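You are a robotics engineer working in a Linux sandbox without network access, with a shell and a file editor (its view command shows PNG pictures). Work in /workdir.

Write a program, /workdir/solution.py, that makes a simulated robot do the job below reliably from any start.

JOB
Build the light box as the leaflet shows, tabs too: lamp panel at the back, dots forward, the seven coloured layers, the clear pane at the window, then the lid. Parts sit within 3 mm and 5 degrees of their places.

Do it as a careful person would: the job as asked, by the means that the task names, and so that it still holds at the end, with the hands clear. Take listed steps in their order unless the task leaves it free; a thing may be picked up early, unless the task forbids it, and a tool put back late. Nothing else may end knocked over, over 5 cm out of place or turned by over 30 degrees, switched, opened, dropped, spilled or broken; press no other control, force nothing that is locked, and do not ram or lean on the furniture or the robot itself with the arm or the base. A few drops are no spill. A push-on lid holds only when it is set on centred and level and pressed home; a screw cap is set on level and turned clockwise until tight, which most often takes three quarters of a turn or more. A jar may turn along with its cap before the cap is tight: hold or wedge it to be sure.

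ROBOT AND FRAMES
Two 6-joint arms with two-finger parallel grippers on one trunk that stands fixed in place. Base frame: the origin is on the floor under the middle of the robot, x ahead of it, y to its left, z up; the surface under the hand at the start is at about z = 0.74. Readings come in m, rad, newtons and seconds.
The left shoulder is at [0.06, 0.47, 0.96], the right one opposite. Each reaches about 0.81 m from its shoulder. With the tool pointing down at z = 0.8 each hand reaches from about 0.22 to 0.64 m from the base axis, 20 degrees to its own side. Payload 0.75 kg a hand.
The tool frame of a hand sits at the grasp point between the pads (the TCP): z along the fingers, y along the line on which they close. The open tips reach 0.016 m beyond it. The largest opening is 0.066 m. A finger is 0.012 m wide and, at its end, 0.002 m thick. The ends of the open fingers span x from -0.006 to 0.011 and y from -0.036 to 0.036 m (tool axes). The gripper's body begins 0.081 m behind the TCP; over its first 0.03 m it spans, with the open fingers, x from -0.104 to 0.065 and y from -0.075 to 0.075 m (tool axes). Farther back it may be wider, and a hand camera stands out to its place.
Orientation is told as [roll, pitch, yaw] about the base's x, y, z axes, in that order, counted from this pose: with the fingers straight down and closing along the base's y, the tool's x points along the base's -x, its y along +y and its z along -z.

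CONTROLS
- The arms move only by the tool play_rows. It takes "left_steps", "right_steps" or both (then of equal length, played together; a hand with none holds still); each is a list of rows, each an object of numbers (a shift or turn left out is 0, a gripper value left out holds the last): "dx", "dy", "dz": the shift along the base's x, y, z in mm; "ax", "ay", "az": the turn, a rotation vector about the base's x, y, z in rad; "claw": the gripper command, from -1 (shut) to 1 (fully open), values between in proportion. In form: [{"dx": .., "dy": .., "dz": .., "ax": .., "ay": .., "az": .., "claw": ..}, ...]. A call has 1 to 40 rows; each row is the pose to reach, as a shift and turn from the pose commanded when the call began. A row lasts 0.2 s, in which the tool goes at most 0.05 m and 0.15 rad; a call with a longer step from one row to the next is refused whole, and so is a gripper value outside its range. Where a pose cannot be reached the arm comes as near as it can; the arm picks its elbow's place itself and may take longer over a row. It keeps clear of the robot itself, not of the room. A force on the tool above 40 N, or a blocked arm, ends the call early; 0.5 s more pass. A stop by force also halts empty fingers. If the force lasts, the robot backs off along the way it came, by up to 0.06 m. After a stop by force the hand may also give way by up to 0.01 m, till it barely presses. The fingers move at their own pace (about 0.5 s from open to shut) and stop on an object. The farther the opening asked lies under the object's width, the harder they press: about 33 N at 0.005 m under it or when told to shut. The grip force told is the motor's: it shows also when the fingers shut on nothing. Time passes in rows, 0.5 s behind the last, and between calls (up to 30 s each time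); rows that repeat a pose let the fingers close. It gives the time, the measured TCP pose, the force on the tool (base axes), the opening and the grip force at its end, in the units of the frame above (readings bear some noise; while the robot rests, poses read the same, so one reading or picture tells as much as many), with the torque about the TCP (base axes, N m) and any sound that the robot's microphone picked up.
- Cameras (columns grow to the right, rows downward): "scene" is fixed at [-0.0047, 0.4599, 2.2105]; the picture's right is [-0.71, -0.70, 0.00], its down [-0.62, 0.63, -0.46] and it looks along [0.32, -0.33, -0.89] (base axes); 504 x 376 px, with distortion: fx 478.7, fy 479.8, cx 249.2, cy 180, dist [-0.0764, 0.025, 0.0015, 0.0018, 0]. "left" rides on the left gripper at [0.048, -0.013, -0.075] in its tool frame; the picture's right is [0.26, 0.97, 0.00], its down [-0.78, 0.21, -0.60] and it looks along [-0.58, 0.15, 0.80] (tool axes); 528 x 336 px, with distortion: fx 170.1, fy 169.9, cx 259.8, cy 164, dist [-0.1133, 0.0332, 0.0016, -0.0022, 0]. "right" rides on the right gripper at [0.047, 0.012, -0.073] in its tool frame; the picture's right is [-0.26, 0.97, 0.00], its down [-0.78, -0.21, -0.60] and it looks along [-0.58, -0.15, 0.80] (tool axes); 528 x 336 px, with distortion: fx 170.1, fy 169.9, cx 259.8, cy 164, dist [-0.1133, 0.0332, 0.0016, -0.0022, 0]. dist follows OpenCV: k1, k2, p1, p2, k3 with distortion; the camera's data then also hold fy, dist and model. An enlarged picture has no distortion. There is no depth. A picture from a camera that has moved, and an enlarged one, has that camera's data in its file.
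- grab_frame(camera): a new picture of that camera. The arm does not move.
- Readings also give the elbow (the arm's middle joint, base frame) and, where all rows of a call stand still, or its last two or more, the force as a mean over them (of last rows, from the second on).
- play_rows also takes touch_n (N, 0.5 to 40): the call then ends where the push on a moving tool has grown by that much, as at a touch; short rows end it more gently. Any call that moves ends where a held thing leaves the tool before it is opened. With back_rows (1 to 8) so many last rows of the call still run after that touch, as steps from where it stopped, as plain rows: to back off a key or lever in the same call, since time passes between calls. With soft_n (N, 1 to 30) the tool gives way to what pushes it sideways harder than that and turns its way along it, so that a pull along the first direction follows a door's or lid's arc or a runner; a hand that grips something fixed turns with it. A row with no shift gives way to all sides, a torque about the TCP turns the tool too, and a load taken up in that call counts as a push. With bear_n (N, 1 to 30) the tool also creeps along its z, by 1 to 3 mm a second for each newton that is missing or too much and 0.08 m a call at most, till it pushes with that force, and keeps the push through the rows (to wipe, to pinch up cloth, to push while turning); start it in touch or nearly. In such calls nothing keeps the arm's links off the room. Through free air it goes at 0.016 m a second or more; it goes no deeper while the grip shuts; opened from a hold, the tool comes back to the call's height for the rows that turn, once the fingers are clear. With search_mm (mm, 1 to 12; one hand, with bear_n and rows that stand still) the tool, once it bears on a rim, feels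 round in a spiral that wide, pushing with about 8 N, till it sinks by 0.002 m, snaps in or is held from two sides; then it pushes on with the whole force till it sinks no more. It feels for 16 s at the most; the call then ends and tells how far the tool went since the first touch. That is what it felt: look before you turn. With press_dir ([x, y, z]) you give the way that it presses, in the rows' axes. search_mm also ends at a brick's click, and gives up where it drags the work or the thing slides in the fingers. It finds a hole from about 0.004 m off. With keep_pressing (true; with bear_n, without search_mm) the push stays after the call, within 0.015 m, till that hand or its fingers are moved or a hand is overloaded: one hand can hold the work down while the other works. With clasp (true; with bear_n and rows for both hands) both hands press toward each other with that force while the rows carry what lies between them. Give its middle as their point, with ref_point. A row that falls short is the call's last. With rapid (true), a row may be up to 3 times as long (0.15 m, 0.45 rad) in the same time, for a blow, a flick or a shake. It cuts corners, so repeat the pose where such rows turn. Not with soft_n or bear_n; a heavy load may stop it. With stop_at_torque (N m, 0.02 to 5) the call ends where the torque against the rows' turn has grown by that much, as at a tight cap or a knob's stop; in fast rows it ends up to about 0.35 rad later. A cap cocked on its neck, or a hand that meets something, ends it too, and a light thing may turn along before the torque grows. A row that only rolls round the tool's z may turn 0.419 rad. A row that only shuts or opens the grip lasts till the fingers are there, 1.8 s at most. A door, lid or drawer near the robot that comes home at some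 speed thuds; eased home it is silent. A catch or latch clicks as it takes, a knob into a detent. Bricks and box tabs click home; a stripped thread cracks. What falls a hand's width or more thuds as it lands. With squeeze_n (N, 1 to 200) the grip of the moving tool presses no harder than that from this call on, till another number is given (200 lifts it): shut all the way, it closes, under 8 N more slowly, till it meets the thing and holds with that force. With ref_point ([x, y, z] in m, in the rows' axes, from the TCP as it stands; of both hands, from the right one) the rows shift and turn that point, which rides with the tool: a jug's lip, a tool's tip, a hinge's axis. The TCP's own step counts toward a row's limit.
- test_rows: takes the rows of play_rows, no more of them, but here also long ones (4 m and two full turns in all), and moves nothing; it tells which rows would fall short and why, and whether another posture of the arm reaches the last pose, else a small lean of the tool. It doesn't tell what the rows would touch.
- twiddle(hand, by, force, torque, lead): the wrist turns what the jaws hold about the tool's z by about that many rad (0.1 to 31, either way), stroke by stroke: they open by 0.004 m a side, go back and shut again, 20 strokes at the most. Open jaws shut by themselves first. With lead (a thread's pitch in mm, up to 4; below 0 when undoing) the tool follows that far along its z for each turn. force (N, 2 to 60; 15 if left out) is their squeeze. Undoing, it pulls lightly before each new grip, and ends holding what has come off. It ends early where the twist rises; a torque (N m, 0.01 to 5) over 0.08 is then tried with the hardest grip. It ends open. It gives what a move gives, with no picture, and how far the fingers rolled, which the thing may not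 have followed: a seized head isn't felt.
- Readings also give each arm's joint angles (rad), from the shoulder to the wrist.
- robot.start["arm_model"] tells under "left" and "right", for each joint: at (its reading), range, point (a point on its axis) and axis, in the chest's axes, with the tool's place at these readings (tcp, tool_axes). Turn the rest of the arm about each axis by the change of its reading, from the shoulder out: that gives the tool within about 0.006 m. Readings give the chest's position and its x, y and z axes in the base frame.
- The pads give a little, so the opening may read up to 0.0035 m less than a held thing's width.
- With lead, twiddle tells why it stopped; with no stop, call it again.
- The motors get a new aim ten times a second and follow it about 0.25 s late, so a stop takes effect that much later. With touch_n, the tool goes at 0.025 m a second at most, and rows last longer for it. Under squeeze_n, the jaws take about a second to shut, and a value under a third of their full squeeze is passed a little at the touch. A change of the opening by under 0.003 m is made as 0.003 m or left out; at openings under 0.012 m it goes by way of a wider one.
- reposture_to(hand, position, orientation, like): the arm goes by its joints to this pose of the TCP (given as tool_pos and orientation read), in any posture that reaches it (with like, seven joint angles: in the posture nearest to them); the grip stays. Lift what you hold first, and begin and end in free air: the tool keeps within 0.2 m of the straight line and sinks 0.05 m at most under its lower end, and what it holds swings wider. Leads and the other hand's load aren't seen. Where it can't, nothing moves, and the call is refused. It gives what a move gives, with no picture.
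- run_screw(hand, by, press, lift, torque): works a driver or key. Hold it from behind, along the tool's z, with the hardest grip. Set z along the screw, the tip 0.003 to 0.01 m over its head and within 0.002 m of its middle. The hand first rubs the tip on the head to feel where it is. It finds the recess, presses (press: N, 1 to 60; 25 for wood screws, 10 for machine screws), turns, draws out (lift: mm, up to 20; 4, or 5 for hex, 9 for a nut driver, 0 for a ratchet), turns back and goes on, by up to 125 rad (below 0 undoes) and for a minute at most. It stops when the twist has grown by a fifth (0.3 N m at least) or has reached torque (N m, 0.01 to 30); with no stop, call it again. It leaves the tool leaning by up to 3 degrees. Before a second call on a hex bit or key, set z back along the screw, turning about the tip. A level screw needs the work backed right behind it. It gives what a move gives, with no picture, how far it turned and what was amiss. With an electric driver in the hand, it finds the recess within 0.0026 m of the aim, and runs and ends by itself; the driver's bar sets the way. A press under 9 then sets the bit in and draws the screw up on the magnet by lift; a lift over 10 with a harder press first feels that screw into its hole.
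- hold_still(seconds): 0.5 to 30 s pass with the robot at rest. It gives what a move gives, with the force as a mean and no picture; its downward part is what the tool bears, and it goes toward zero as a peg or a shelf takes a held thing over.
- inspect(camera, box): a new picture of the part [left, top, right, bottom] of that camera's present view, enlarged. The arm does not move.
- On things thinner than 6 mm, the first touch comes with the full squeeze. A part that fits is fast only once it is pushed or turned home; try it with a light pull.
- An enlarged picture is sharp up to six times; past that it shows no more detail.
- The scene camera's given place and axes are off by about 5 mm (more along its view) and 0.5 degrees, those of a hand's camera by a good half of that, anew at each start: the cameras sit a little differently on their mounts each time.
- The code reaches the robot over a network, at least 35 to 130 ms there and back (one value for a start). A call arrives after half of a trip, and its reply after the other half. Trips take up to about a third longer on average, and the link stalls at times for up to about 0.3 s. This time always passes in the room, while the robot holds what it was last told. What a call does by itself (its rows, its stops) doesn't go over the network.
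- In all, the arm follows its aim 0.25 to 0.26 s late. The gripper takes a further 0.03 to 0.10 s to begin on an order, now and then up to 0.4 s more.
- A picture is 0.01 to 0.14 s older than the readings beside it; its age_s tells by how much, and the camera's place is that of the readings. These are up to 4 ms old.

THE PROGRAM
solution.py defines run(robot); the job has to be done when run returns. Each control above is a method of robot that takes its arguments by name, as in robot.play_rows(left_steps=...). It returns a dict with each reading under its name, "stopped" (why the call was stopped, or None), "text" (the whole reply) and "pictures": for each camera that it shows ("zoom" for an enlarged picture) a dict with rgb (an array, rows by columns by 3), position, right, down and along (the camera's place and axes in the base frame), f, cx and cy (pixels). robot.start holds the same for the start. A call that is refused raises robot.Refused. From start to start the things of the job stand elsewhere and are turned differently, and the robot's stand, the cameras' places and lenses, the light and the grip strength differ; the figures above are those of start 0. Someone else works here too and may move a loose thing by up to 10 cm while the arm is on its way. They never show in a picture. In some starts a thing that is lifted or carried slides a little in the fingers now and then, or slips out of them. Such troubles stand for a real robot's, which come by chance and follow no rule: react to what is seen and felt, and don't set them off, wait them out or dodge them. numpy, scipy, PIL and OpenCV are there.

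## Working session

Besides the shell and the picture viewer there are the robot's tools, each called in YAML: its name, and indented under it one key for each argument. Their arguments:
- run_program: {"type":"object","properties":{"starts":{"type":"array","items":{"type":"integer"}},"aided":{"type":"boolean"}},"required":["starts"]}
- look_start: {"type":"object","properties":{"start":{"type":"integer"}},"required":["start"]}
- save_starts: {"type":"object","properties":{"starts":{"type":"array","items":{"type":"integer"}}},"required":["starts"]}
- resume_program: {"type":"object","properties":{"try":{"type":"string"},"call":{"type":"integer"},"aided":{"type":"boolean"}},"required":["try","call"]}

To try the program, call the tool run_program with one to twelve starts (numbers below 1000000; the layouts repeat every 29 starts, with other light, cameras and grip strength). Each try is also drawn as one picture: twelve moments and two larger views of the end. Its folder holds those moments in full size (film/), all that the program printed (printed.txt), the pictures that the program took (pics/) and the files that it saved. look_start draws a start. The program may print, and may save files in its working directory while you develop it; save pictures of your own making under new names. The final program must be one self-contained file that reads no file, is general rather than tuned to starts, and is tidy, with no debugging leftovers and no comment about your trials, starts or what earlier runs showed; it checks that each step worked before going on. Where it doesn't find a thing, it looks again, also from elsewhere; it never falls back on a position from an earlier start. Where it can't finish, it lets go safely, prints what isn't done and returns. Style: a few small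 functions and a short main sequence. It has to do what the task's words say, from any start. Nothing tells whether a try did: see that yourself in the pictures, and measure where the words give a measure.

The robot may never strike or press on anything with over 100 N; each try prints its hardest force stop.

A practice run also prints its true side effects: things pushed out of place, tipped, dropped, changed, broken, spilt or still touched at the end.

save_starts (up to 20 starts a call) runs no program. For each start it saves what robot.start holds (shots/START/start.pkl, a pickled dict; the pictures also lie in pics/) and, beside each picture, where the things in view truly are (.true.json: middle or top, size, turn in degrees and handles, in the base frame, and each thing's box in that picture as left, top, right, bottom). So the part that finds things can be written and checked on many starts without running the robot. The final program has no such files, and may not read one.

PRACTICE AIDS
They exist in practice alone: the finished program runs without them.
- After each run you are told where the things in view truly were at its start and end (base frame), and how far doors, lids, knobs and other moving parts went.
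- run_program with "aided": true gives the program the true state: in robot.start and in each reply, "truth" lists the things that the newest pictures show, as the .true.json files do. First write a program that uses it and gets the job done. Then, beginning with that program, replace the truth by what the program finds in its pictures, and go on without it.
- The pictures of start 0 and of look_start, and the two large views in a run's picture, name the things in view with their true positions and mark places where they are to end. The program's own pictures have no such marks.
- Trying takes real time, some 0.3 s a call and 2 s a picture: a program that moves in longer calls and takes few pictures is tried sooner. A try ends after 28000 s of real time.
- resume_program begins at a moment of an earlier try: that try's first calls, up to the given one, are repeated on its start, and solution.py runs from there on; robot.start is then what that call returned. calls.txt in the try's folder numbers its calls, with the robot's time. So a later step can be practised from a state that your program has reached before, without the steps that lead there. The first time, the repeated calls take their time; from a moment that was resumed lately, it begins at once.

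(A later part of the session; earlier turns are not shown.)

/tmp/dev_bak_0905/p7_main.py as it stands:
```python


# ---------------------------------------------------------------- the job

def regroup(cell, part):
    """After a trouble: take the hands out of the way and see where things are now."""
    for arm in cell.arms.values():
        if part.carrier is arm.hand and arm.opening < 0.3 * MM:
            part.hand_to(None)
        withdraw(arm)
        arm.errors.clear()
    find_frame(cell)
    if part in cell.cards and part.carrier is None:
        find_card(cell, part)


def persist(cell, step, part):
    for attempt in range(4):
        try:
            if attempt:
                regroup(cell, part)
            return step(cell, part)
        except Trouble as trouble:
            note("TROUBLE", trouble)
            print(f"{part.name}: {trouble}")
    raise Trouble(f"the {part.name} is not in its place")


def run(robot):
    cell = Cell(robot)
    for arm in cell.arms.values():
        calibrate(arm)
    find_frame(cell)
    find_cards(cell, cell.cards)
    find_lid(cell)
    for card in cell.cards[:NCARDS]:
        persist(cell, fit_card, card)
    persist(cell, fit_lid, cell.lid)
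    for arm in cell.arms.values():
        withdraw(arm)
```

```bash
cd /workdir/dev && cat p1_geom.py p2_sight.py
```

```text
from functools import cached_property
from itertools import product

import cv2
import numpy as np
from scipy.linalg import block_diag
from scipy.ndimage import maximum_filter
from scipy.spatial.transform import Rotation

MM = 0.001
SIDE = {"left": 1, "right": -1}


class Trouble(Exception):
    """A step did not work."""


# ---------------------------------------------------------------- poses

def pose(position=(0, 0, 0), axes=np.eye(3)):
    T = np.eye(4)
    T[:3, :3], T[:3, 3] = axes, position
    return T


def turn(vector):
    return Rotation.from_rotvec(vector).as_matrix()


def place(T, points):
    return np.asarray(points) @ T[:3, :3].T + T[:3, 3]


def nudge(T, step):
    """T shifted by step[:3] and turned about its own origin by step[3:], in base axes."""
    return pose(T[:3, 3] + step[:3], turn(step[3:]) @ T[:3, :3])


def shifted(T, shift):
    return pose(T[:3, 3] + shift, T[:3, :3])


def gap(A, B):
    """The step that nudges A to B."""
    return np.r_[B[:3, 3] - A[:3, 3], Rotation.from_matrix(B[:3, :3] @ A[:3, :3].T).as_rotvec()]


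def pointing(position, heading, lean):
    """A tool pose that leans from straight down toward a heading, with its camera underneath."""
    return pose(position, turn([0, 0, heading]) @ turn([0, -lean, 0]) @ np.diag([-1.0, 1.0, -1.0]))


inv = np.linalg.inv


# ---------------------------------------------------------------- things and pictures

class Thing:
    """A rigid thing, posed in the frame of its carrier. Its boxes and lines are given in mm."""

    def __init__(self, name, boxes=(), lines=(), local=np.eye(4), carrier=None):
        self.name, self.local, self.carrier = name, local, carrier
        self.boxes = np.reshape(boxes, (-1, 3, 2)) * MM
        points, ways = along(np.reshape(lines, (-1, 2, 3)) * MM)
        self.points, self.ways = (np.r_[a, b] for a, b in zip(creases(self.boxes), (points, ways)))

    @property
    def pose(self):
        return self.local if self.carrier is None else self.carrier.pose @ self.local

    def hand_to(self, carrier):
        self.local, self.carrier = self.pose if carrier is None else inv(carrier.pose) @ self.pose, carrier

    def rides_on(self, other):
        return self is other or self.carrier is not None and self.carrier.rides_on(other)

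    def hides(self, points, eye):
        if not len(self.boxes):
            return np.zeros(len(points), bool)
        home = inv(self.pose)
        points = place(home, points).astype(np.float32)
        rays = (place(home, eye) - points + 1e-9).astype(np.float32)
        enter, leave = np.float32(0), np.float32(1)
        for k in range(3):
            a, b = ((np.float32(self.boxes[:, k, end] + margin) - points[:, k, None]) / rays[:, k, None]
                    for end, margin in ((0, 3e-5), (1, -3e-5)))
            enter, leave = np.maximum(enter, np.minimum(a, b)), np.minimum(leave, np.maximum(a, b))
        return (leave > enter).any(1)


def along(lines, step=2.5 * MM):
    """Points spread over lines, and the lines' ways there."""
    points, ways = [np.empty((0, 3))], [np.empty((0, 3))]
    for a, b in lines:
        length = np.linalg.norm(b - a)
        n = int(length / step + 0.05)
        points.append(a + np.outer(np.arange(n) + 0.5, b - a) / max(n, 1))
        ways.append(np.tile((b - a) / length, (n, 1)))
    return np.concatenate(points), np.concatenate(ways)


def creases(boxes):
    """Points on those edges of boxes that are edges of their union, too."""
    corners = np.array(list(product((0, 1), repeat=3)))
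    points, ways = along([box[range(3), [a, b]] for box in boxes for a in corners for b in corners
                          if (b >= a).all() and (b - a).sum() == 1])
    around = points[:, None, None] + (corners[:, None] - 0.5) * 2e-4
    filled = ((around > boxes[..., 0]) & (around < boxes[..., 1])).all(3).any(2).sum(1)
    keep = (filled == 2) | (filled == 6)
    return points[keep], ways[keep]


class View:
    """An enlarged picture, with the thing that stands for its camera."""

    def __init__(self, picture, camera):
        self.camera, self.f, self.centre = camera, picture["f"], np.array([picture["cx"], picture["cy"]])
        rgb = picture["rgb"].astype(np.float32)
        self.rgb = cv2.GaussianBlur(rgb * np.float32(200 / max(np.percentile(rgb.max(2), 97), 90)), (0, 0), 0.7)
        self.size = np.array(rgb.shape[1::-1])

    def project(self, points):
        seen = place(inv(self.camera.pose), points)
        return seen[..., :2] / np.maximum(seen[..., 2:], 1e-3) * self.f + self.centre

    def shows(self, points, things):
        pixels = self.project(points)
        shown = ((pixels > 3) & (pixels < self.size - 4)).all(1)
        for thing in things:
            shown[shown] = ~thing.hides(points[shown], self.camera.pose[:3, 3])
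        return shown

    def outline(self, things, blinds):
        """The things' edge points that this view should show: owners, points and ways, in their own frames."""
        found = []
        for thing in things:
            points = place(thing.pose, thing.points)
            index = np.flatnonzero(self.shows(points, things + blinds))
            index = np.random.default_rng(0).permutation(index)
            cells = np.c_[self.project(points[index]) // 6, np.abs(thing.ways[index]).argmax(1)]
            index = index[np.unique(cells, axis=0, return_index=True)[1]]
            found.append((thing, thing.points[index], thing.ways[index]))
        return found

    def linearise(self, outline, loose):
        """Where the outline's points fall, their normals, and how they shift as the loose things are nudged."""
        points = np.concatenate([place(thing.pose, p) for thing, p, _ in outline])
        ways = np.concatenate([w @ thing.pose[:3, :3].T for thing, _, w in outline])
        axes, seen = self.camera.pose[:3, :3], place(inv(self.camera.pose), points)
        slopes = (axes.T[:2] - (seen[:, :2] / seen[:, 2:])[..., None] * axes[:, 2]) * self.f / seen[:, 2:, None]
        normals = np.einsum("nij,nj->ni", slopes, ways)[:, ::-1] * [-1, 1]
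        blocks = []
        for mover in loose:
            share = np.concatenate([np.full(len(p), int(thing.rides_on(mover)) - self.camera.rides_on(mover))
                                    for thing, p, _ in outline])
            base = mover.pose[:3, :3] @ mover.local[:3, :3].T
            swing = np.cross((points - mover.pose[:3, 3])[:, None], slopes)
            blocks.append(share[:, None, None] * np.concatenate([slopes @ base, swing @ base], 2))
        return self.project(points), normals / np.linalg.norm(normals, axis=1)[:, None], np.concatenate(blocks, 2)

    @cached_property
    def hues(self):
        """log(red / green) and log(blue / green) of each pixel, balanced so that the dark greys have none."""
        logs = np.log(self.rgb + 2)
        hues = logs[..., [0, 2]] - logs[..., 1:2]
        grey = np.abs(hues).max(2) < 0.3
        if grey.any():
            hues -= np.median(hues[grey & (logs[..., 1] <= np.percentile(logs[grey, 1], 60))], 0)
        return hues

    @cached_property
    def distances(self):
        """For twelve directions, each pixel's distance from the nearest edge that runs that way."""
        smooth = cv2.GaussianBlur(self.rgb, (0, 0), 0.7)
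        gx, gy = cv2.Sobel(smooth, cv2.CV_32F, 1, 0), cv2.Sobel(smooth, cv2.CV_32F, 0, 1)
        best = (gx ** 2 + gy ** 2).argmax(2)[..., None]
        gx, gy = (np.take_along_axis(g, best, 2)[..., 0] for g in (gx, gy))
        edges = cv2.Canny(gx.astype(np.int16), gy.astype(np.int16), 18, 40, L2gradient=True) > 0
        sector = np.arctan2(gy, gx) * 12 / np.pi
        maps = [cv2.distanceTransform(np.uint8(~edges | (np.abs((sector - k + 6) % 12 - 6) > 0.95)), cv2.DIST_L2, 3)
                for k in range(12)]
        return np.pad(maps, ((0, 0), (1, 1), (1, 1)), constant_values=5)

    def offsets(self, pixels, normals, reach):
        """How far along its normal the nearest clear edge lies from each pixel; nan where there is none."""
        steps = np.arange(-reach - 1, reach + 1.1, 0.5)
        profile = 0
        for k in range(-2, 3):
            at = np.float32((pixels + k * normals[:, ::-1] * [-1, 1])[:, None] + steps[:, None] * normals[:, None])
            profile = profile + cv2.remap(self.rgb, at, None, cv2.INTER_LINEAR, borderMode=cv2.BORDER_REPLICATE) / 5
        slope = np.linalg.norm(profile[:, 2:] - profile[:, :-2], axis=2)
        before, here, after, steps = slope[:, :-2], slope[:, 1:-1], slope[:, 2:], steps[2:-2]
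        merit = ((here >= before) & (here > after) & (here > 6)) * np.minimum(here, 25) * np.exp(-(steps / reach) ** 2)
        exact = steps + 0.25 * (before - after) / np.minimum(before - 2 * here + after, -1e-6)
        return np.where(merit.any(1), exact[range(len(pixels)), merit.argmax(1)], np.nan)


class Camera(Thing):
    def __init__(self, robot, name, carrier=None):
        self.robot, self.lens = robot, robot.start["pictures"][name]
        axes = Rotation.from_matrix(np.transpose([self.lens[key] for key in ("right", "down", "along")]))
        super().__init__(name, local=pose(self.lens["position"], axes.as_matrix()))
        self.hand_to(carrier)

    def look(self, box):
        return View(self.robot.inspect(camera=self.name, box=box)["pictures"]["zoom"], self)

    def look_at(self, middle, reach):
        """A view of the space within reach of a middle."""
        lens = self.lens
        seen = place(inv(self.pose), middle + np.array(list(product((-1, 0, 1), repeat=3))) * reach)
        rays = (seen[:, :2] / np.maximum(seen[:, 2:], 0.01)).clip(-1.6, 1.6)
        radii = (rays ** 2).sum(1, keepdims=True)
        pixels = rays * (1 + lens["dist"][0] * radii + lens["dist"][1] * radii ** 2) * lens["f"] + [lens["cx"], lens["cy"]]
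        size = np.array(lens["rgb"].shape[1::-1])
        return self.look([int(b) for b in np.r_[pixels.min(0).clip(0, size - 20), pixels.max(0).clip(20, size)]])


def doubt(shift, tilt):
    """A matrix that turns unit noise into likely nudges of so many mm and degrees."""
    return np.diag(np.r_[np.broadcast_to(shift, 3) * MM, np.radians(np.broadcast_to(tilt, 3))])


def about(pivot):
    """Put before a doubt, this lets it turn a thing about a pivot, given from the thing's origin."""
    return np.block([[np.eye(3), np.cross(pivot, np.eye(3)).T], [np.zeros((3, 3)), np.eye(3)]])


def seek(views, things, mover, spread, blinds=()):
    """Nudge the mover, anywhere within its doubt, so that the things' edges best meet those of the pictures."""
    rng, parts = np.random.default_rng(0), []
    for view in views:
        pixels, normals, shifts = view.linearise(view.outline(things, list(blinds)), [mover])
        some = rng.permutation(np.flatnonzero(np.abs(shifts).sum((1, 2))))[:300]
        sector = np.round(np.arctan2(normals[some, 1], normals[some, 0]) * 12 / np.pi).astype(int) % 12
        parts.append((view, np.float32(pixels[some] + 1.5), sector, np.float32(shifts[some] @ spread)))
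    shifts = np.concatenate([part[3] for part in parts]).reshape(-1, spread.shape[1])
    if len(shifts) < 20:
        return
    gains, modes = np.linalg.eigh(shifts.T @ shifts / len(shifts))
    gains, best = np.sqrt(np.maximum(gains, 1e-6)), np.zeros((1, len(gains)))
    for width in (100, 12, 6, 3, 1.5, 0.7):
        steps = rng.normal(size=(2500, len(gains))) * np.minimum(min(1.2, 0.2 * width), width / gains)
        trials = np.r_[best, best[rng.integers(len(best), size=len(steps))] + steps @ modes.T]
        cost = 0.012 * (trials ** 2).sum(1)
        for view, pixels, sector, shift in parts:
            x, y = ((pixels[:, k] + np.float32(trials) @ shift[:, k].T).astype(np.int32).clip(0, view.size[k] + 1)
                    for k in (0, 1))
            cost += np.minimum(view.distances[sector, y, x], min(2 + width, 14)).sum(1) * 2 / len(shifts)
        best = trials[np.argsort(cost)[:int(min(10 + 4 * width, 60))]]
    mover.local = nudge(mover.local, spread @ best[0])


def refine(views, things, spreads, blinds=(), priors=None):
    """Fit the poses of the loose things to the pictures' edges, each within its doubt of its prior pose."""
    priors = {**{mover: mover.local for mover in spreads}, **(priors or {})}
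    stiffness = block_diag(*(inv(s @ s.T + 1e-10 * np.eye(6)) for s in spreads.values()))
    for reach in (4, 3, 2, 2):
        if reach != 2:
            outlines = [view.outline(things, list(blinds)) for view in views]
        rows, misses = [np.empty((0, len(stiffness)))], [np.empty(0)]
        for view, outline in zip(views, outlines):
            pixels, normals, shifts = view.linearise(outline, spreads)
            if len(pixels):
                offsets = view.offsets(pixels, normals, reach)
                rows.append(np.einsum("ni,nij->nj", normals, shifts)[np.isfinite(offsets)])
                misses.append(offsets[np.isfinite(offsets)])
        rows, misses, step = np.concatenate(rows), np.concatenate(misses), np.zeros(len(stiffness))
        pull = stiffness @ np.concatenate([gap(mover.local, priors[mover]) for mover in spreads])
        for _ in range(4):
            weighed = rows.T * 0.5 / (1 + ((misses - rows @ step) / (0.3 * reach)) ** 2)
            step = np.linalg.solve(weighed @ rows + stiffness, weighed @ misses + pull)
        for mover, part in zip(spreads, step.reshape(-1, 6)):
            mover.local = nudge(mover.local, part)


def support(views, things, blinds=()):
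    """The share of the things' edges that the pictures show where they should be."""
    hits = []
    for view in views:
        pixels, normals, _ = view.linearise(view.outline(things, list(blinds)), things[:1])
        hits += list(np.abs(view.offsets(pixels, normals, 2)) < 1) if len(pixels) else []
    return sum(hits) / max(len(hits), 25)


def locate(views, things, mover, spread, blinds=()):
    prior = mover.local
    seek(views, things, mover, spread, blinds)
    refine(views, things, {mover: spread}, blinds, {mover: prior})


def match(views, things, mover, spread, blinds, enough):
    """Locate the mover, ever more widely till the last view supports it well; tells whether it does enough."""
    guess, fits = mover.local, [(enough, None)]
    for widen, again in product((1, 2.5, 6), (False, True)):
        mover.local = mover.local if again else guess
        locate(views, things, mover, spread * (1 if again else widen), blinds)
        fits.append((support(views[-1:], things, blinds) - 0.01 * (len(fits) - 1), mover.local))
        if fits[-1][0] > enough + 0.12:
            break
        note("  poor", mover.name, widen, gap(guess, mover.local), float(fits[-1][0]))
    best = max(fits, key=lambda fit: fit[0])[1]
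    mover.local = guess if best is None else best
    return best is not None
```

```bash
cd /workdir/dev && cat p2_kit.py p3_arm.py
```

```text
# ---------------------------------------------------------------- the kit (mm)

BOARD = 0.748                                             # height of the board that the kit stands on, m
RIM, FLOOR, PITCH = 93, 8, 11                             # the frame's top, its floor, and from slot to slot
LEAFLET = [("lamp panel", 42), ("pink layer", -42), ("orange layer", -14), ("yellow layer", 14),
           ("green layer", 42), ("teal layer", -42), ("blue layer", -14), ("purple layer", 14),
           ("clear pane", 42)]                            # from the back to the window, with each tab's place


def mirrored(x, y, z):
    return [(x, y, z), (x, (-y[1], -y[0]), z)]


def grid(xs, ys, zs):
    return np.array(list(product(xs, ys, zs))) * MM


def border(x, y, z):
    """Points round a level rectangle."""
    return np.r_[grid([-x, x], np.linspace(-y, y, 5), [z]), grid(np.linspace(-x, x, 5)[1:-1], [-y, y], [z])]


def frame_model():
    inside = (-65.6, 65.6)
    boxes = mirrored((-57.3, 57.3), (65.6, 72.8), (0, RIM)) + [
        ((52, 57.3), inside, (0, RIM)), ((-57.3, -52), inside, (84.4, RIM)), ((-57.3, -52), inside, (0, 13.8)),
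        ((-52, 52), inside, (0, FLOOR))]
    for x in (np.arange(10) - 4.5) * PITCH:
        boxes += mirrored((max(x - 4, -52), min(x + 4, 52)), (59.6, 65.6), (FLOOR, 89.4))
        boxes += mirrored((x - 1.5, x + 1.5), (59.6, 65.6), (RIM - 1, RIM))
    frame = Thing("frame", boxes)
    frame.marks = [("white", 1, border(53, 68, RIM)), ("slate", 0.5, border(72, 88, 0)),
                   ("white", -0.5, np.r_[border(70, 86, 0), border(66, 82, RIM)])]
    return frame


def card_model(name, tab):
    bar = {"lamp panel": 0, "clear pane": 5}.get(name, 8)
    y, z, low = 65 - bar, 85 - bar, 5 if name == "clear pane" else 62
    window = [[(-1, -y, z), (-1, y, z)], [(-1, y, low), (-1, y, z)], [(-1, -y, low), (-1, -y, z)]]
    card = Thing(name, [((-1, 1), (-65, 65), (0, 85)), ((-1, 1), (tab - 11, tab + 11), (85, 107))],
                 window if bar else [])
    colour = {"lamp": "red", "clear": "white"}.get(name.split()[0], name.split()[0])
    body = colour if bar else "white"
    card.play = doubt([1, 0.5, 1], [0.4, 0.9, 0.4])
    card.settling = doubt([0.5, 0.5, 4], [0.5, 0.3, 0.2])
    card.lookout = lambda side: pointing([-0.15, side * 0.03, 0.22], -side * 0.1, 0.85)
    card.seat = pose(np.array([(4 - LEAFLET.index((name, tab))) * PITCH, 0, FLOOR]) * MM)
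    card.marks = [(colour, 0.7, grid([0], [tab - 7, tab, tab + 7], [92, 103])),
                  (body, 0.3, grid([0], np.linspace(-62, 62, 9), [83])),
                  (colour, -0.4, grid([0], [tab - 17, tab + 17], [98, 104])),
                  (body, -0.3, grid([0], [-70, 70], [78, 84])),
                  (body, -0.2, grid([5], [-tab - 8, -tab + 8], [90]))]
    return card


def rack_model(cards):
    """The two rails that hold a row of cards."""
    feet = np.array([card.pose[:3, 3] for card in cards])
    low, high = feet[:, 0].min() / MM, feet[:, 0].max() / MM
    return Thing("rack", mirrored((-14, high - low + 14), (37, 53), (0, 22.2)),
                 local=pose([low * MM, feet[:, 1].mean(), BOARD]))


def lid_model():
    ring = [(10 * np.cos(a), 10 * np.sin(a), 57) for a in np.linspace(0, 2 * np.pi, 17)]
    lid = Thing("lid", [((-62, 62), (-77.5, 77.5), (0, 37))], list(zip(ring, ring[1:])))
    lid.seat = pose([0, 0, (RIM - 8) * MM])
    lid.play, lid.settling = doubt(1.6, 0.8), doubt(2, 1.5)
    lid.lookout = lambda side: pointing([-0.08, side * 0.165, 0.21], -side * 1.1, 0.85)
    lid.marks = [("wood", 1, np.r_[border(56, 72, 37), border(30, 40, 37)]), ("wood", -0.8, border(72, 88, 20))]
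    return lid


def fingertip_model(opening):
    lines = np.array([[(7.7, -0.1, 16), (-2, -0.1, 16)], [(-2, -0.1, 16), (-11.5, 2.6, -10)],
                      [(7.7, 2.4, 16), (12.9, 13.9, -10)]]) + [0, opening / MM / 2, 0]
    return Thing("fingertips", lines=np.r_[lines, lines * [1, -1, 1]])


def finger_boxes(opening):
    """Stepped boxes round the fingers: what they hide from a camera."""
    boxes, y = [], opening / MM / 2
    for z in (6, -4, -16, -30, -50):
        back = 16 - z
        boxes += mirrored((-3 - 0.37 * back, 9 + 0.25 * back), (y, y + 4 + 0.5 * back), (z, min(z + 20, 17)))
    return np.array(boxes) * MM


# ---------------------------------------------------------------- arms

class Arm:
    """One arm, steered in joint space so that friction and the readings' errors can be allowed for."""

    JOINTS = [0, 1, 3, 4, 5, 6]
    LENGTH = 0.606                                        # from the shoulder to the wrist, stretched out
    PLAY = np.array([4.5, 15, 9, 4.5, 4.5, 4.5]) * 0.001  # half the dead band of each joint, rad
    WANDER = np.array([10, 12, 15, 45, 45, 45]) * 0.001   # how far each joint may be from its reading

    def __init__(self, robot, name):
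        start, model = robot.start, robot.start["arm_model"][name]
        self.robot, self.name, self.side = robot, name, SIDE[name]
        self.chest = pose(start["chest position"], np.array(start["chest axes"]).T)
        self.zero, self.limits, self.points, self.axes = (
            np.array(model[key], float)[self.JOINTS] for key in ("at", "range", "point", "axis"))
        self.axes /= np.linalg.norm(self.axes, axis=1)[:, None]
        self.flange = pose(model["tcp"], np.array(model["tool_axes"]).T)
        self.errors = []                                  # pairs of (read angles, error seen there)
        self.hand = Thing(name + " hand")
        self.read(start)
        self.order, self.slack, self.sag = self.angles, np.zeros(6), np.zeros(6)
        self.camera = Camera(robot, name, self.hand)

    def read(self, reply):
        self.angles = np.array(reply[self.name + "_joint angles"])[self.JOINTS]
        self.opening = reply[self.name + "_opening"]
        shift, twist = self.error(self.angles)
        self.hand.local = shifted(self.forward(self.angles + twist), shift)
        self.hand.boxes = finger_boxes(self.opening)

    def forward(self, q, jacobian=False):
        T, lines = self.chest, []
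        for point, axis, R in zip(self.points, self.axes, turn(self.axes * (q - self.zero)[:, None])):
            lines.append((place(T, point), T[:3, :3] @ axis))
            T = T @ pose(point - R @ point, R)
        T = T @ self.flange
        if jacobian:
            points, axes = np.swapaxes(lines, 0, 1)
            return T, np.c_[np.cross(axes, T[:3, 3] - points), axes].T
        return T

    def inverse(self, goal, q):
        for _ in range(30):
            T, J = self.forward(q, True)
            miss = gap(T, goal)
            if np.abs(miss).max() < 1e-6:
                break
            step = np.linalg.solve(J.T @ J + 1e-5 * np.eye(6), J.T @ miss)
            q = q + step / max(1, np.abs(step).max() / 0.3)
        return q

    def learn(self):
        """Keep in mind how the hand, as just seen, differs from its readings: by a shift and a twist of the wrist."""
        twist = np.zeros(6)
        for _ in range(4):
            T, J = self.forward(self.angles + twist, True)
            miss = gap(T, self.hand.pose)
            twist[3:] += np.linalg.solve(J[3:, 3:], miss[3:])
        self.errors.append((self.angles, np.r_[miss[:3], twist]))

    def error(self, q):
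        """The shift and twist to expect where the joints read q."""
        if not self.errors:
            return np.zeros(3), np.zeros(6)
        places, errors = map(np.array, zip(*self.errors[::-1]))
        weights = (0.6 ** np.arange(len(places)) + 0.02) / (((places - q) ** 2).sum(1) + 0.002) ** 2
        return np.split(weights @ errors / weights.sum(), [3])

    def doubt(self):
        """How far off the hand may be; less so near postures in which it has been seen."""
        novelty = min([0.8] + [np.linalg.norm(self.angles - at) for at, _ in self.errors]) + 0.2
        return np.c_[self.forward(self.angles, True)[1] * self.WANDER, doubt(6, 0)[:, :3]] * novelty

    def wrist(self, goals):
        """The wrist's bearing and elevation from the shoulder at these tool poses, and half the elbow's bend."""
        x, y, z = np.moveaxis(goals[..., :3, :] @ [0, 0, -0.2, 1] - place(self.chest, self.points[1]), -1, 0)
        half = np.arccos(np.minimum(np.sqrt(x ** 2 + y ** 2 + z ** 2) / self.LENGTH, 1))
        return np.arctan2(y, x), np.arctan2(z, np.hypot(x, y)), half

    def ease(self, goals):
        """About how far the arm stays from the end of its reach and from a straight wrist at these tool poses, rad."""
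        bearing, elevation, half = self.wrist(goals)
        pitch = elevation - half
        forearm = np.stack([np.cos(bearing) * np.cos(pitch), np.sin(bearing) * np.cos(pitch), np.sin(pitch)], -1)
        return np.minimum(2 * (half + np.minimum(elevation, 0.1)) - 0.2, np.arccos((forearm * goals[..., :3, 2]).sum(-1)))

    def posture(self, goal):
        """What the joints read at a tool pose, with the elbow up and the wrist bent down; None if out of reach."""
        bearing, elevation, half = self.wrist(goal)
        q = np.array([-self.side * bearing, 1.37 - elevation - half, max(0.2 + 2 * half, 0.4), 0, 0, 0])
        q[3:] = Rotation.from_matrix(self.forward(q)[:3, :3].T @ goal[:3, :3]).as_euler("ZYZ")
        q[[3, 5]] *= -self.side
        for _ in range(2):
            shift, twist = self.error(q)
            q = self.inverse(shifted(goal, -shift), q + twist) - twist
        there = np.abs(gap(self.forward(q + twist), shifted(goal, -shift))).max() < MM
        free = np.all((q > self.limits[:, 0] + 0.02) & (q < self.limits[:, 1] - 0.02))
        return q if there and free and q[2] > 0.3 and q[4] > 0.12 else None

    def path(self, goals, pace):
        path = [self.angles]
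        for goal in goals:
            q0, q1 = path[-1], self.posture(goal)
            if q1 is None:
                raise Trouble(f"the {self.name} arm cannot reach {goal[:3, 3].round(3)}")
            between = [self.forward(q) for q in np.linspace(q0, q1, 9)]
            p0, p1 = between[0][:3, 3], between[-1][:3, 3]
            swing = 8 * max(np.linalg.norm(gap(A, B)[3:]) for A, B in zip(between, between[1:]))
            n = int(max(np.linalg.norm(p1 - p0) / pace, swing / min(0.11, 5 * pace))) + 1
            for k in np.arange(1, n + 1) / n:
                q = q0 + k * (q1 - q0)
                path.append(self.inverse(pose(p0 + k * (p1 - p0), self.forward(q)[:3, :3]), q))
        return path

    def move(self, *goals, pace=0.035, then=None, claw=None):
        """Carry the tool along straight lines. `then` is the shift that will follow: the joints run
        up to the goal in that sense, so that they land repeatably and go on without a dead band."""
        path = self.path(goals, pace)
        if then is not None:
            sense = np.sign(self.inverse(shifted(self.forward(path[-1]), then), path[-1]) - path[-1])
            path += [path[-1] - sense * self.PLAY * k for k in (1, 1, 0.6, 0.3, 0)]
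        orders = [self.order]
        for before, q in zip(path, path[1:]):
            self.slack = np.clip(self.slack + 8 * (q - before), -self.PLAY, self.PLAY)
            order = q + self.sag + self.slack
            step = gap(self.forward(orders[-1]), self.forward(order))
            n = int(max(np.linalg.norm(step[:3]) / 0.046, np.linalg.norm(step[3:]) / 0.14)) + 1
            orders += list(np.linspace(orders[-1], order, n + 1)[1:])
        self.play(orders[1:] + orders[-1:], claw)
        trust = min(1, 0.45 + np.linalg.norm(path[-1] - path[0]))
        self.sag = self.sag + trust * (self.order - self.slack - self.angles - self.sag)

    def grip(self, claw):
        self.play([self.order] * 3, claw)

    def play(self, orders, claw):
        for batch in (orders[k:k + 40] for k in range(0, len(orders), 40)):
            origin, rows = self.forward(self.order), []
            for q in batch:
                step = gap(origin, self.forward(q)) * [1000, 1000, 1000, 1, 1, 1]
                rows.append(dict(zip(("dx", "dy", "dz", "ax", "ay", "az"), map(float, step))))
                if claw is not None:
                    rows[-1]["claw"] = claw
            try:
                reply = self.robot.play_rows(**{self.name + "_steps": rows})
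            except self.robot.Refused as refusal:
                raise Trouble(f"the {self.name} arm refused to move: {refusal}") from None
            self.order = batch[-1]
            self.read(reply)
            if reply["stopped"]:
                self.order, self.slack = self.angles, np.zeros(6)
                raise Trouble(f"the {self.name} arm was stopped: {reply['stopped']}")
```

```bash
cd /workdir/dev && cat p4_survey.py p5_cards.py
```

```text
# ---------------------------------------------------------------- finding the kit

HUES = {"red": (1.25, -0.35), "pink": (0.70, 0.21), "orange": (0.73, -1.15), "yellow": (0.29, -1.65),
        "green": (-0.68, -0.99), "teal": (-1.07, -0.13), "blue": (-0.37, 0.51), "purple": (0.37, 0.65),
        "white": (0.08, -0.10), "wood": (0.39, -0.52), "slate": (0, 0)}


def likeness(view, colour):
    """How well each pixel matches a colour, from 0 to 1."""
    hue, light = np.array(HUES[colour]), np.clip((view.rgb.max(2) - 85) / 25, 0, 1)
    like = np.exp(-0.5 * (((view.hues - hue) / ([0.12, 0.14] + 0.25 * np.abs(hue))) ** 2).sum(2))
    return np.float32(like * {"white": light, "wood": light, "slate": 1 - light}.get(colour, 1))


def spot(view, thing, headings, known, step):
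    """A few poses on the board at which the colours, away from known things, best match the thing's marks."""
    corner, cells = np.array([0.33, -0.55, BOARD]), (int(0.47 / step), int(1.1 / step))
    lens = np.array([[view.f, 0, view.centre[0]], [0, view.f, view.centre[1]], [0, 0, 1]]) @ inv(view.camera.pose)[:3]
    likes = {colour: likeness(view, colour) for colour, _, _ in thing.marks}
    for like, other in product(likes.values(), known):
        cv2.fillConvexPoly(like, cv2.convexHull(np.int32(view.project(place(other.pose, other.points * 1.03)))), 0)
    stances = turn(np.outer(np.radians(headings), [0, 0, 1]))
    scores = np.zeros((len(stances), *cells[::-1]), np.float32)
    for (score, axes), (colour, weight, points) in product(zip(scores, stances), thing.marks):
        for point in points @ axes.T + corner:
            warp = lens @ np.array([[step, 0, 0, 0], [0, step, 0, 0], [*point, 1]]).T
            score += weight / len(points) * cv2.warpPerspective(likes[colour], warp, cells, flags=cv2.WARP_INVERSE_MAP)
    peaks = np.argwhere((scores > 0.25) & (scores == maximum_filter(scores, (5, 21, 9))))
    return [(scores[k, j, i], pose(corner + [i * step, j * step, 0], stances[k]))
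            for k, j, i in sorted(peaks, key=lambda at: -scores[tuple(at)])[:4]]


def find(views, thing, headings, spread, enough, known=(), blinds=(), step=4 * MM):
    """Stand the thing where its colours and edges match best; tells whether the edges do so enough."""
    fits = [(0, 0, thing.local)]
    for view in views:
        for score, thing.local in spot(view, thing, headings, known, step):
            locate(views, [thing], thing, spread, blinds)
            fits.append((score, support(views, [thing], blinds), thing.local))
    note("find", thing.name, *[f"{a:.2f}/{b:.2f}" for a, b, _ in sorted(fits, key=lambda fit: -fit[0] * fit[1])[:3]])
    colours, edges, thing.local = max(fits, key=lambda fit: fit[0] * fit[1])
    note("  at", gap(np.eye(4), thing.pose))
    return colours > 0.4 and edges > enough


class Cell:
    """The robot and what it knows of the kit."""

    def __init__(self, robot):
        self.arms = {side: Arm(robot, name) for name, side in SIDE.items()}
        self.camera = Camera(robot, "scene")
        self.frame, self.lid = frame_model(), lid_model()
        self.cards = [card_model(*entry) for entry in LEAFLET]
        self.racks, self.done, self.tries = {}, [], 0

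    def things(self):
        return self.cards + [self.frame, self.lid] + [arm.hand for arm in self.arms.values()]

    def held(self, arm):
        return next((part for part in self.cards + [self.lid] if part.carrier is arm.hand), None)

    def built(self):
        return [self.frame] + self.done


def park(arm, aside=0, claw=None):
    arm.move(pointing([0.24 - 0.03 * aside, arm.side * (0.48 + 0.05 * aside), 1.0], arm.side * 0.5, 0.3), claw=claw)


def withdraw(arm):
    """Lift the hand straight up, clear of the kit, and park it."""
    clear = shifted(arm.hand.pose, [0, 0, BOARD + 0.24 - arm.hand.pose[2, 3]])
    if clear[2, 3] > arm.hand.pose[2, 3] and arm.posture(clear) is not None:
        arm.move(clear, pace=0.015)
    park(arm)


def calibrate(arm):
    """Find where the camera sits on the hand, from its view of the open fingertips."""
    for attempt in range(3):
        park(arm, attempt, OPEN)
        view, given = arm.camera.look([150, 80, 390, 230]), arm.camera.local
        tips = fingertip_model(arm.opening)
        tips.carrier = arm.hand
        locate([view], [tips], arm.camera, doubt(3.5, 0.01))
        if support([view], [tips]) > 0.6:
            return
        arm.camera.local = given


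def sight(cell, arm, things, view, enough=0.55):
    """Fix the hand's pose by its camera's view of things that stand still."""
    if not match([view], things, arm.hand, arm.doubt(), [thing for thing in cell.things() if thing not in things], enough):
        raise Trouble(f"the {arm.name} camera does not show the {things[0].name} where it should be")
    arm.learn()
    return view


def hover(cell, arm, lean=0.38):
    """Hold a hand's camera high over its half of the board; on each try a little elsewhere."""
    y = cell.frame.pose[1, 3] / 2 + arm.side * (0.2, 0.27, 0.17)[cell.tries % 3]
    arm.move(pointing([0.36, y, 1.1], -arm.side * 0.15, lean), claw=None if cell.held(arm) else OPEN)


def shows_frame(cell, camera, body, spread):
    """Find the frame with one camera; its standing level on the board also tells how the camera's body is posed."""
    frame, given, loose = cell.frame, body.local, doubt(6, [1, 1, 5] if body is camera else [3, 3, 5])
    if not find([camera.look_at([0.55, 0, BOARD], [0.17, 0.3, 0.03])], frame, range(-40, 41, 8), loose, 0.5, blinds=cell.done):
        return False
    view = camera.look_at(place(frame.pose, up(50)), [0.08, 0.09, 0.05])
    locate([view], [frame], frame, doubt(2, 1), cell.done)
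    level = pose([*frame.pose[:2, 3], BOARD], turn(gap(np.eye(4), frame.pose)[3:] * [0, 0, 1]))
    for _ in range(2):
        refine([view], [frame], {frame: doubt([40, 40, 0], [0, 0, 10]), body: spread}, cell.done,
               {frame: level, body: given})
    note("frame", camera.name, gap(np.eye(4), frame.pose), support([view], [frame], cell.done))
    if support([view], [frame], cell.done) < 0.55:
        body.local = given
    return body.local is not given


def find_frame(cell):
    """With the scene camera or, where an arm or the angle hinders that, with a hand's."""
    if cell.tries % 3 < 2 and shows_frame(cell, cell.camera, cell.camera, doubt([5, 5, 9], 0.5)):
        return
    for arm in cell.arms.values():
        hover(cell, arm)
        if shows_frame(cell, arm.camera, arm.hand, arm.doubt()):
            return arm.learn()
    raise Trouble("the frame is not to be seen")


def overview(cell, lean, middle, reach):
    """Each hand's view of its half of the board; the middle is the left half's, its y counted from the frame."""
    views = []
    for side, arm in cell.arms.items():
        hover(cell, arm, lean)
        sight(cell, arm, cell.built(), arm.camera.look_at(place(cell.frame.pose, up(50)), [0.13, 0.15, 0.06]))
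        views.append(arm.camera.look_at([middle[0], cell.frame.pose[1, 3] + side * middle[1], middle[2]], reach))
    return views


def find_cards(cell):
    cards = [card for card in cell.cards if card.carrier is None]
    views, lean = overview(cell, 0.38, [0.53, 0.23, BOARD + 0.06], [0.14, 0.15, 0.05]), about(up(85)) @ doubt([3, 3, 0.5], [0.3, 1.5, 1.5])
    for k, card in reversed(list(enumerate(cards))):
        if not find(views, card, [0], lean, 0.5, [cell.frame], cards[k + 1:], 2 * MM):
            raise Trouble(f"the {card.name} is not to be seen")
        card.side = 1 if card.pose[1, 3] > cell.frame.pose[1, 3] else -1
    for side, view in zip(cell.arms, views):
        row = [card for card in cards if card.side == side]
        for card in row:
            locate([view], [card], card, lean / 2, cards)
        if row:
            rack = cell.racks.setdefault(side, rack_model(row))
            match([view], [rack], rack, doubt([4, 3, 0.5], [0, 0, 1]), cards, 0.45)
            note("rack", gap(np.eye(4), rack.pose), support([view], [rack], cards), [support([view], [card], cards) for card in row])


def find_lid(cell):
    views = overview(cell, (0.58, 0.66, 0.45)[cell.tries % 3], [0.61, 0.1, BOARD + 0.02], [0.2, 0.28, 0.02])
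    others = [thing for thing in cell.things() if thing is not cell.lid]
    if not find(views, cell.lid, range(-90, 90, 10), doubt([8, 8, 0.5], [0, 0, 7]), 0.65, [cell.frame], others):
        raise Trouble("the lid is not to be seen")


# ---------------------------------------------------------------- handling

LEAN = 0.87                                               # of the fingers from straight down, rad
OPEN, HALF, NARROW, AJAR, SHUT = 1.0, 0.3, -0.35, -0.7, -1.0   # gripper commands
WIDE_BOX, FRONT_BOX = [100, 0, 428, 208], [115, 0, 415, 190]


def up(mm):
    return np.array([0, 0, mm * MM])


def back(tool, mm):
    return shifted(tool, -tool[:3, 2] * mm * MM)


def take(arm, thing, width):
    """Shut the fingers on a thing of that width in mm."""
    arm.grip(SHUT)
    if not max(width - 3.5, 0.3) < arm.opening / MM < width + 2:
        arm.grip(NARROW if width < 10 else HALF)
        raise Trouble(f"the fingers missed the {thing.name}")
    thing.home, thing.side = thing.pose, arm.side
    thing.hand_to(arm.hand)


def track(cell, arm, thing, slide):
    """Measure where a held thing is over the frame, by the other hand's camera and, for a card, the hand's own."""
    other, still = cell.arms[-arm.side], cell.built()
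    eyes = {other: FRONT_BOX} if thing is cell.lid else {arm: WIDE_BOX, other: FRONT_BOX}
    views, hands = [sight(cell, eye, still, eye.camera.look(box)) for eye, box in eyes.items()], [arm.hand, other.hand]
    spread = about(-thing.local[:3, 3]) @ thing.play * slide
    if not match(views, [thing], thing, spread, still + hands, 0.6):
        raise Trouble(f"the {thing.name} is not where the hand should hold it")
    refine(views, still + [thing], {thing: spread, **{eye.hand: eye.doubt() / 3 for eye in eyes}}, hands)
    note("held", thing.name[:5], gap(thing.seat, inv(cell.frame.pose) @ thing.pose), gap(inv(corner_grip(arm.side)), thing.local) if thing is not cell.lid else "", [support([v], [thing], still + hands) for v in views], [support([v], still, [thing] + hands) for v in views])


def strays(thing, goal):
    """How many mm at most the thing's lower corners are off a goal pose, along each of its axes."""
    corners = np.array(list(product(*thing.boxes[0, :2], [0])))
    return np.abs(place(inv(goal) @ thing.pose, corners) - corners).max(0) / MM


def bring(cell, arm, thing, offset, slide=1.0, **how):
    """Carry a held thing to an offset (mm) from its seat; tells how far it is seen to stray from there."""
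    goal = cell.frame.pose @ shifted(thing.seat, np.array(offset) * MM)
    arm.move(goal @ inv(thing.local), **how)
    track(cell, arm, thing, slide)
    return strays(thing, goal)


def ease_in(cell, arm, thing, over, tolerance, inside):
    """Line the thing up over the frame and lower it past the rim; start again where it catches."""
    for attempt in range(14):
        if all(bring(cell, arm, thing, over, then=up(-10), pace=0.008) < np.array(tolerance) + 0.05 * attempt):
            sag = arm.sag
            if all(bring(cell, arm, thing, inside, 2, pace=0.004) < [3.5, 3.5, 5]):
                return
            arm.sag = sag
            note("CAUGHT")
    raise Trouble(f"the {thing.name} does not go in")


def let_go(arm, thing, claw, carrier=None):
    arm.grip(claw)
    thing.hand_to(carrier)
    arm.move(shifted(back(arm.hand.pose, 30), up(10)), pace=0.01)
    arm.move(shifted(back(arm.hand.pose, 30), up(50)))


def watch(cell, side, thing):
    """Bring a hand's camera to where it sees the thing's seat."""
    cell.arms[side].move(cell.frame.pose @ thing.lookout(side), claw=OPEN)


def sits(cell, side, thing):
    """Whether that hand's camera shows the thing in its seat."""
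    thing.local = thing.seat
    view = sight(cell, cell.arms[side], cell.built(), cell.arms[side].camera.look(FRONT_BOX))
    seen = match([view], [thing], thing, thing.settling, [other for other in cell.things() if other is not thing], 0.55)
    note("seated", seen, gap(thing.seat, thing.local), strays(thing, cell.frame.pose @ thing.seat) / 1000)
    return seen and all(strays(thing, cell.frame.pose @ thing.seat) < [3, 3, 4])


def check_seat(cell, thing):
    """Make sure that a thing that was let go sits in its place; in doubt, look with the other hand."""
    watch(cell, -thing.side, thing)
    if not sits(cell, -thing.side, thing):
        withdraw(cell.arms[-thing.side])
        watch(cell, thing.side, thing)
        if not sits(cell, thing.side, thing):
            thing.hand_to(None)
            raise Trouble(f"the {thing.name} does not sit in its place")
        withdraw(cell.arms[thing.side])
    thing.local = thing.seat
    cell.done.append(thing)


# ---------------------------------------------------------------- cards

def corner_grip(side):
    """The tool's pose, in a card's frame, with the fingertips on the top corner of that side."""
    return pointing([0, side * 65 * MM, 87 * MM], -side * np.pi / 2, LEAN)


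def check_rack(cell, arm, card):
    """Fix the hand's pose against the rack, and measure how the cards lean in it."""
    row = [other for other in cell.cards if other.side == card.side and other not in cell.done]
    things = row + [cell.racks[card.side], cell.frame]
    view, lean = sight(cell, arm, things, arm.camera.look(WIDE_BOX)), doubt([1.2, 0.5, 0.1], [0.1, 1.5, 0.4])
    for other in row:
        locate([view], [other], other, lean, things + [arm.hand])
    refine([view], things, {arm.hand: arm.doubt(), **{other: lean for other in row}}, [arm.hand])
    arm.learn()
    note("rack", gap(card.pose @ corner_grip(arm.side), arm.hand.pose), support([view], things, [arm.hand]), support([view], [card], things + [arm.hand]))
    if support([view], [card], things + [arm.hand]) < 0.4:
        raise Trouble(f"the {card.name} is not where it stood")


def pick_card(cell, arm, card):
    def grip():
        return pose(place(card.pose, up(80)) - up(80), card.pose[:3, :3]) @ corner_grip(arm.side)

    above = shifted(back(grip(), 30), [-0.03, 0, 0.07])
    arm.move(shifted(above, up(40)), above, claw=HALF)
    check_rack(cell, arm, card)
    arm.move(back(grip(), 28), pace=0.015, claw=NARROW)
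    check_rack(cell, arm, card)
    for attempt in range(5):
        arm.move(grip(), pace=0.008)
        check_rack(cell, arm, card)
        if all(np.abs(gap(grip(), arm.hand.pose)[:3]) < (np.array([2.2, 3, 3]) + 0.3 * attempt) * MM):
            break
    take(arm, card, 2)
    card.local[1, 3] = 0
    arm.move(shifted(arm.hand.pose, up(30)), pace=0.008)
    if card.pose[2, 3] < card.home[2, 3] + 12 * MM:
        let_go(arm, card, NARROW)
        raise Trouble(f"the {card.name} sticks in the rack")
    arm.move(shifted(arm.hand.pose, up(115)))


def insert_card(cell, arm, card):
    watch(cell, -arm.side, card)
    bring(cell, arm, card, [0, 0, 132], 3)
    arm.move(cell.frame.pose @ shifted(card.seat, up(110)) @ inv(card.local), pace=0.01)
    ease_in(cell, arm, card, [0, arm.side * 1.1, 93], [2.0, 1.1, 4], [0, arm.side * 0.6, 75])
    arm.move(cell.frame.pose @ shifted(card.seat, up(20)) @ inv(card.local), pace=0.006)
    let_go(arm, card, AJAR, cell.frame)


def fit_card(cell, card):
    arm = cell.arms[card.side]
    if card.carrier is None:
        pick_card(cell, arm, card)
    if card.carrier is arm.hand:
        insert_card(cell, arm, card)
    check_seat(cell, card)
```

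```bash
cd /workdir/dev && cat p6_lid.py p7_main.py wrap.py; cat /tmp/exp_main.py
```

```text
# ---------------------------------------------------------------- lid

KNOB_GRIPS = np.array([pose(axes=turn([0, 0, heading])) @ pointing([-3 * MM, 0, 58 * MM], 0, lean)
                       for heading in np.radians(range(0, 360, 5)) for lean in (0.6, 0.69, 0.78, 0.87)])


def lid_ease(arm, poses, grips):
    """How easily the arm holds the lid at, and a little over, each of the poses with each of the grips."""
    tools = np.array(poses)[:, None] @ np.array(grips)
    return arm.ease(np.array([tools, pose(up(50)) @ tools @ pose(up(-30))])).min(0)


def lid_seats(cell):
    return [cell.frame.pose @ cell.lid.seat @ pose(axes=turn([0, 0, heading])) for heading in (0, np.pi)]


def plan_carry(cell, start, goals):
    """The ease, arm and grip with which the lid is carried most easily from the start to one of the goals."""
    plans = []
    for arm in cell.arms.values():
        ease = np.minimum(lid_ease(arm, [start], KNOB_GRIPS)[0], lid_ease(arm, goals, KNOB_GRIPS).max(0))
        plans.append((ease.max(), arm, KNOB_GRIPS[ease.argmax()]))
    return max(plans, key=lambda plan: plan[0])


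def free_places(cell):
    """Poses of the lid on free parts of the board behind the frame."""
    taken = np.concatenate([place(thing.pose, thing.points) for thing in [cell.frame, *cell.racks.values()]])
    middle = [0, np.mean([rack.pose[1, 3] for rack in cell.racks.values()]), BOARD]
    spots = [at for at in grid([645, 665], range(-240, 241, 30), [0]) + middle
             if np.linalg.norm(taken[:, :2] - at[:2], axis=1).min() > 0.11]
    return [pose(at, turn([0, 0, heading])) for at in spots for heading in np.radians(range(0, 360, 15))]


def pick_lid(cell, lid):
    """Take the lid by its knob, with a grip that will do for the frame or else for a place nearer by."""
    find_lid(cell)
    for arm in cell.arms.values():
        park(arm)
    ease, arm, grip = plan_carry(cell, lid.pose, lid_seats(cell))
    note("ease", ease)
    if ease < 0.4:
        ease, arm, grip = plan_carry(cell, lid.pose, [lid.pose])
    above = shifted(back(lid.pose @ grip, 40), up(50))
    arm.move(shifted(back(above, 20), up(70)), above, claw=HALF)
    for short, pace in ((25, 0.015), (0, 0.008)):
        sight(cell, arm, [lid], arm.camera.look(WIDE_BOX), 0.65)
        arm.move(back(lid.pose @ grip, short), pace=pace)
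    sight(cell, arm, [lid], arm.camera.look(WIDE_BOX))
    note("knob", gap(lid.pose @ grip, arm.hand.pose))
    take(arm, lid, 20)
    arm.move(shifted(back(arm.hand.pose, 10), up(40)), pace=0.012)


def shift_lid(cell, arm, lid):
    """Put the lid down where it can be taken with a better grip."""
    places, seats = free_places(cell), lid_seats(cell)
    eases = lid_ease(arm, places, [inv(lid.local)])[:, 0]
    _, stop = max(zip(eases, places), key=lambda way: min(way[0], plan_carry(cell, way[1], seats)[0]))
    for height, pace in ((60, 0.02), (-4, 0.008)):
        arm.move(shifted(stop, up(height)) @ inv(lid.local), pace=pace)
    let_go(arm, lid, HALF)


def put_lid_on(cell, arm, lid):
    clear = shifted(back(arm.hand.pose, 30), [0, 0, BOARD + 0.16 - lid.pose[2, 3]])
    arm.move(clear)
    watch(cell, -arm.side, lid)
    bring(cell, arm, lid, [0, 0, 65], 5)
    bring(cell, arm, lid, [0, 0, 35], 1.5, pace=0.01)
    ease_in(cell, arm, lid, [0, 0, 13], [1.3, 1.3, 3.5], [0, 0, -3])
    let_go(arm, lid, HALF, cell.frame)


def fit_lid(cell, lid):
    for arm in cell.arms.values():
        withdraw(arm)
    for _ in range(3):
        if lid.carrier is None:
            pick_lid(cell, lid)
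        if lid.carrier is not cell.frame:
            arm = cell.arms[lid.side]
            eases = lid_ease(arm, lid_seats(cell), [inv(lid.local)])
            lid.seat = inv(cell.frame.pose) @ lid_seats(cell)[eases.argmax()]
            note("eases", eases.max())
            (put_lid_on if eases.max() > 0.3 else shift_lid)(cell, arm, lid)
        if lid.carrier is cell.frame:
            return check_seat(cell, lid)
    raise Trouble("the lid cannot be taken in a grip that reaches the frame")


# ---------------------------------------------------------------- the job

def recover(cell, arm):
    """Give up a part that has slipped out of the fingers, and take the hand out of the way."""
    part = cell.held(arm)
    if part and arm.opening < 0.3 * MM:
        over_seat = all(strays(part, cell.frame.pose @ part.seat)[:2] < 10)
        part.hand_to(cell.frame if over_seat else None)
    withdraw(arm)


def survey(cell):
    """Take the hands out of the way and see where things are now."""
    for arm in cell.arms.values():
        recover(cell, arm)
        arm.errors.clear()
        if not cell.held(arm):
            calibrate(arm)
    find_frame(cell)
    if any(card.carrier is None for card in cell.cards):
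        find_cards(cell)


def retire(cell, arm):
    """Set down what the hand still holds where it came from, and park the hand."""
    recover(cell, arm)
    part = cell.held(arm)
    if part:
        for height, pace in ((150, 0.035), (2 if part is cell.lid else 24, 0.008)):
            arm.move(shifted(part.home, up(height)) @ inv(part.local), pace=pace)
        let_go(arm, part, HALF)
        withdraw(arm)


def run(robot):
    cell = Cell(robot)
    for cell.tries in range(10):
        try:
            survey(cell)
            for card in cell.cards[len(cell.done):NCARDS]:
                fit_card(cell, card)
            if NCARDS < 9: break
            fit_lid(cell, cell.lid)
            break
        except Trouble as trouble:
            note("TROUBLE", trouble)
            print("Trouble:", trouble)
    for arm in cell.arms.values():
        try:
            retire(cell, arm)
        except Trouble as trouble:
            print("Trouble:", trouble)
    missing = [part.name for part in cell.cards + [cell.lid] if part not in cell.done]
    print("Not in place: " + ", ".join(missing) if missing else "The light box is built.")


# ================= dev only
import pickle, time, traceback
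np.set_printoptions(precision=1, suppress=True, linewidth=200)
CALLS = []; OUT = None
def note(*a):
    print(f"[{len(CALLS)}]", file=OUT, *[(x * 1000 if isinstance(x, np.ndarray) else np.round(x, 2).tolist() if isinstance(x, list) else round(float(x), 2) if isinstance(x, float) else x) for x in a])
class Logged:
    def __init__(s, robot):
        s.r, s.start, s.Refused = robot, robot.start, robot.Refused
    def __getattr__(s, name):
        def call(**k):
            r = getattr(s.r, name)(**k)
            q = {a: b for a, b in r.items() if a != "pictures"}
            q["pictures"] = {c: {a: b for a, b in p.items() if a != "rgb"} for c, p in (r.get("pictures") or {}).items()}
            CALLS.append((name, k, q))
            if r.get("stopped"): note("STOPPED", r["stopped"]); print(len(CALLS), "STOPPED", r["stopped"])
            return r
        return call
_run, _locate, _spot = run, locate, spot
HOOK = None
def locate(views, things, mover, spread, blinds=()):
    before = mover.local
    _locate(views, things, mover, spread, blinds)
    if VERBOSE: note("  loc", mover.name, gap(before, mover.local), [support([v], things, blinds) for v in views])
    if HOOK: HOOK(views, things, mover, blinds)
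def spot(view, thing, *a, **k):
    s = _spot(view, thing, *a, **k)
    if VERBOSE and s > 0.2: note("  spot", thing.name, float(s), thing.pose[:3, 3])
    return s
def run(robot):
    global OUT
    t0 = time.process_time()
    if type(robot).__name__ != "Replay": OUT = open("notes.txt", "w", buffering=1)
    try:
        _run(Logged(robot))
    except Exception:
        print(*[l.strip()[-110:] for l in traceback.format_exc().splitlines()[3:] if "~" not in l and "^" not in l][-7:], sep="\n")
    print("cpu", round(time.process_time() - t0), "t", max(c[2].get("t", 0) for c in CALLS), "calls", len(CALLS), "pics", sum(c[0] == "inspect" for c in CALLS))
    if type(robot).__name__ != "Replay":
        pickle.dump((robot.start, CALLS), open("log.pkl", "wb"))
def run(robot):
    cell = Cell(robot); survey(cell)
    for k,(card,sq) in enumerate(((cell.cards[0],2),(cell.cards[1],1))):
        arm=cell.arms[card.side]; mv=arm.move; n=[0]
        def move(*g,**kw):
            if card.carrier is arm.hand:
                n[0]+=1
                if n[0]==2: robot.play_rows(**{arm.name+'_steps':[{'claw':-1}]*2},squeeze_n=sq) if False else None
                if n[0]==2:
                    st=gap(np.eye(4),np.eye(4)); robot.play_rows(**{arm.name+'_steps':[{'claw':-1}]*2},squeeze_n=sq)
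            mv(*g,**kw)
        arm.move=move
        try: pick_card(cell,arm,card)
        except Trouble as t: print(t)
        arm.move=mv
        r=robot.play_rows(**{arm.name+'_steps':[{'claw':-1}]*2}); print(r[arm.name+'_grip_force'],r[arm.name+'_opening'])
        arm.camera.look(WIDE_BOX); cell.arms[-arm.side].camera.look([0,0,528,336])
```

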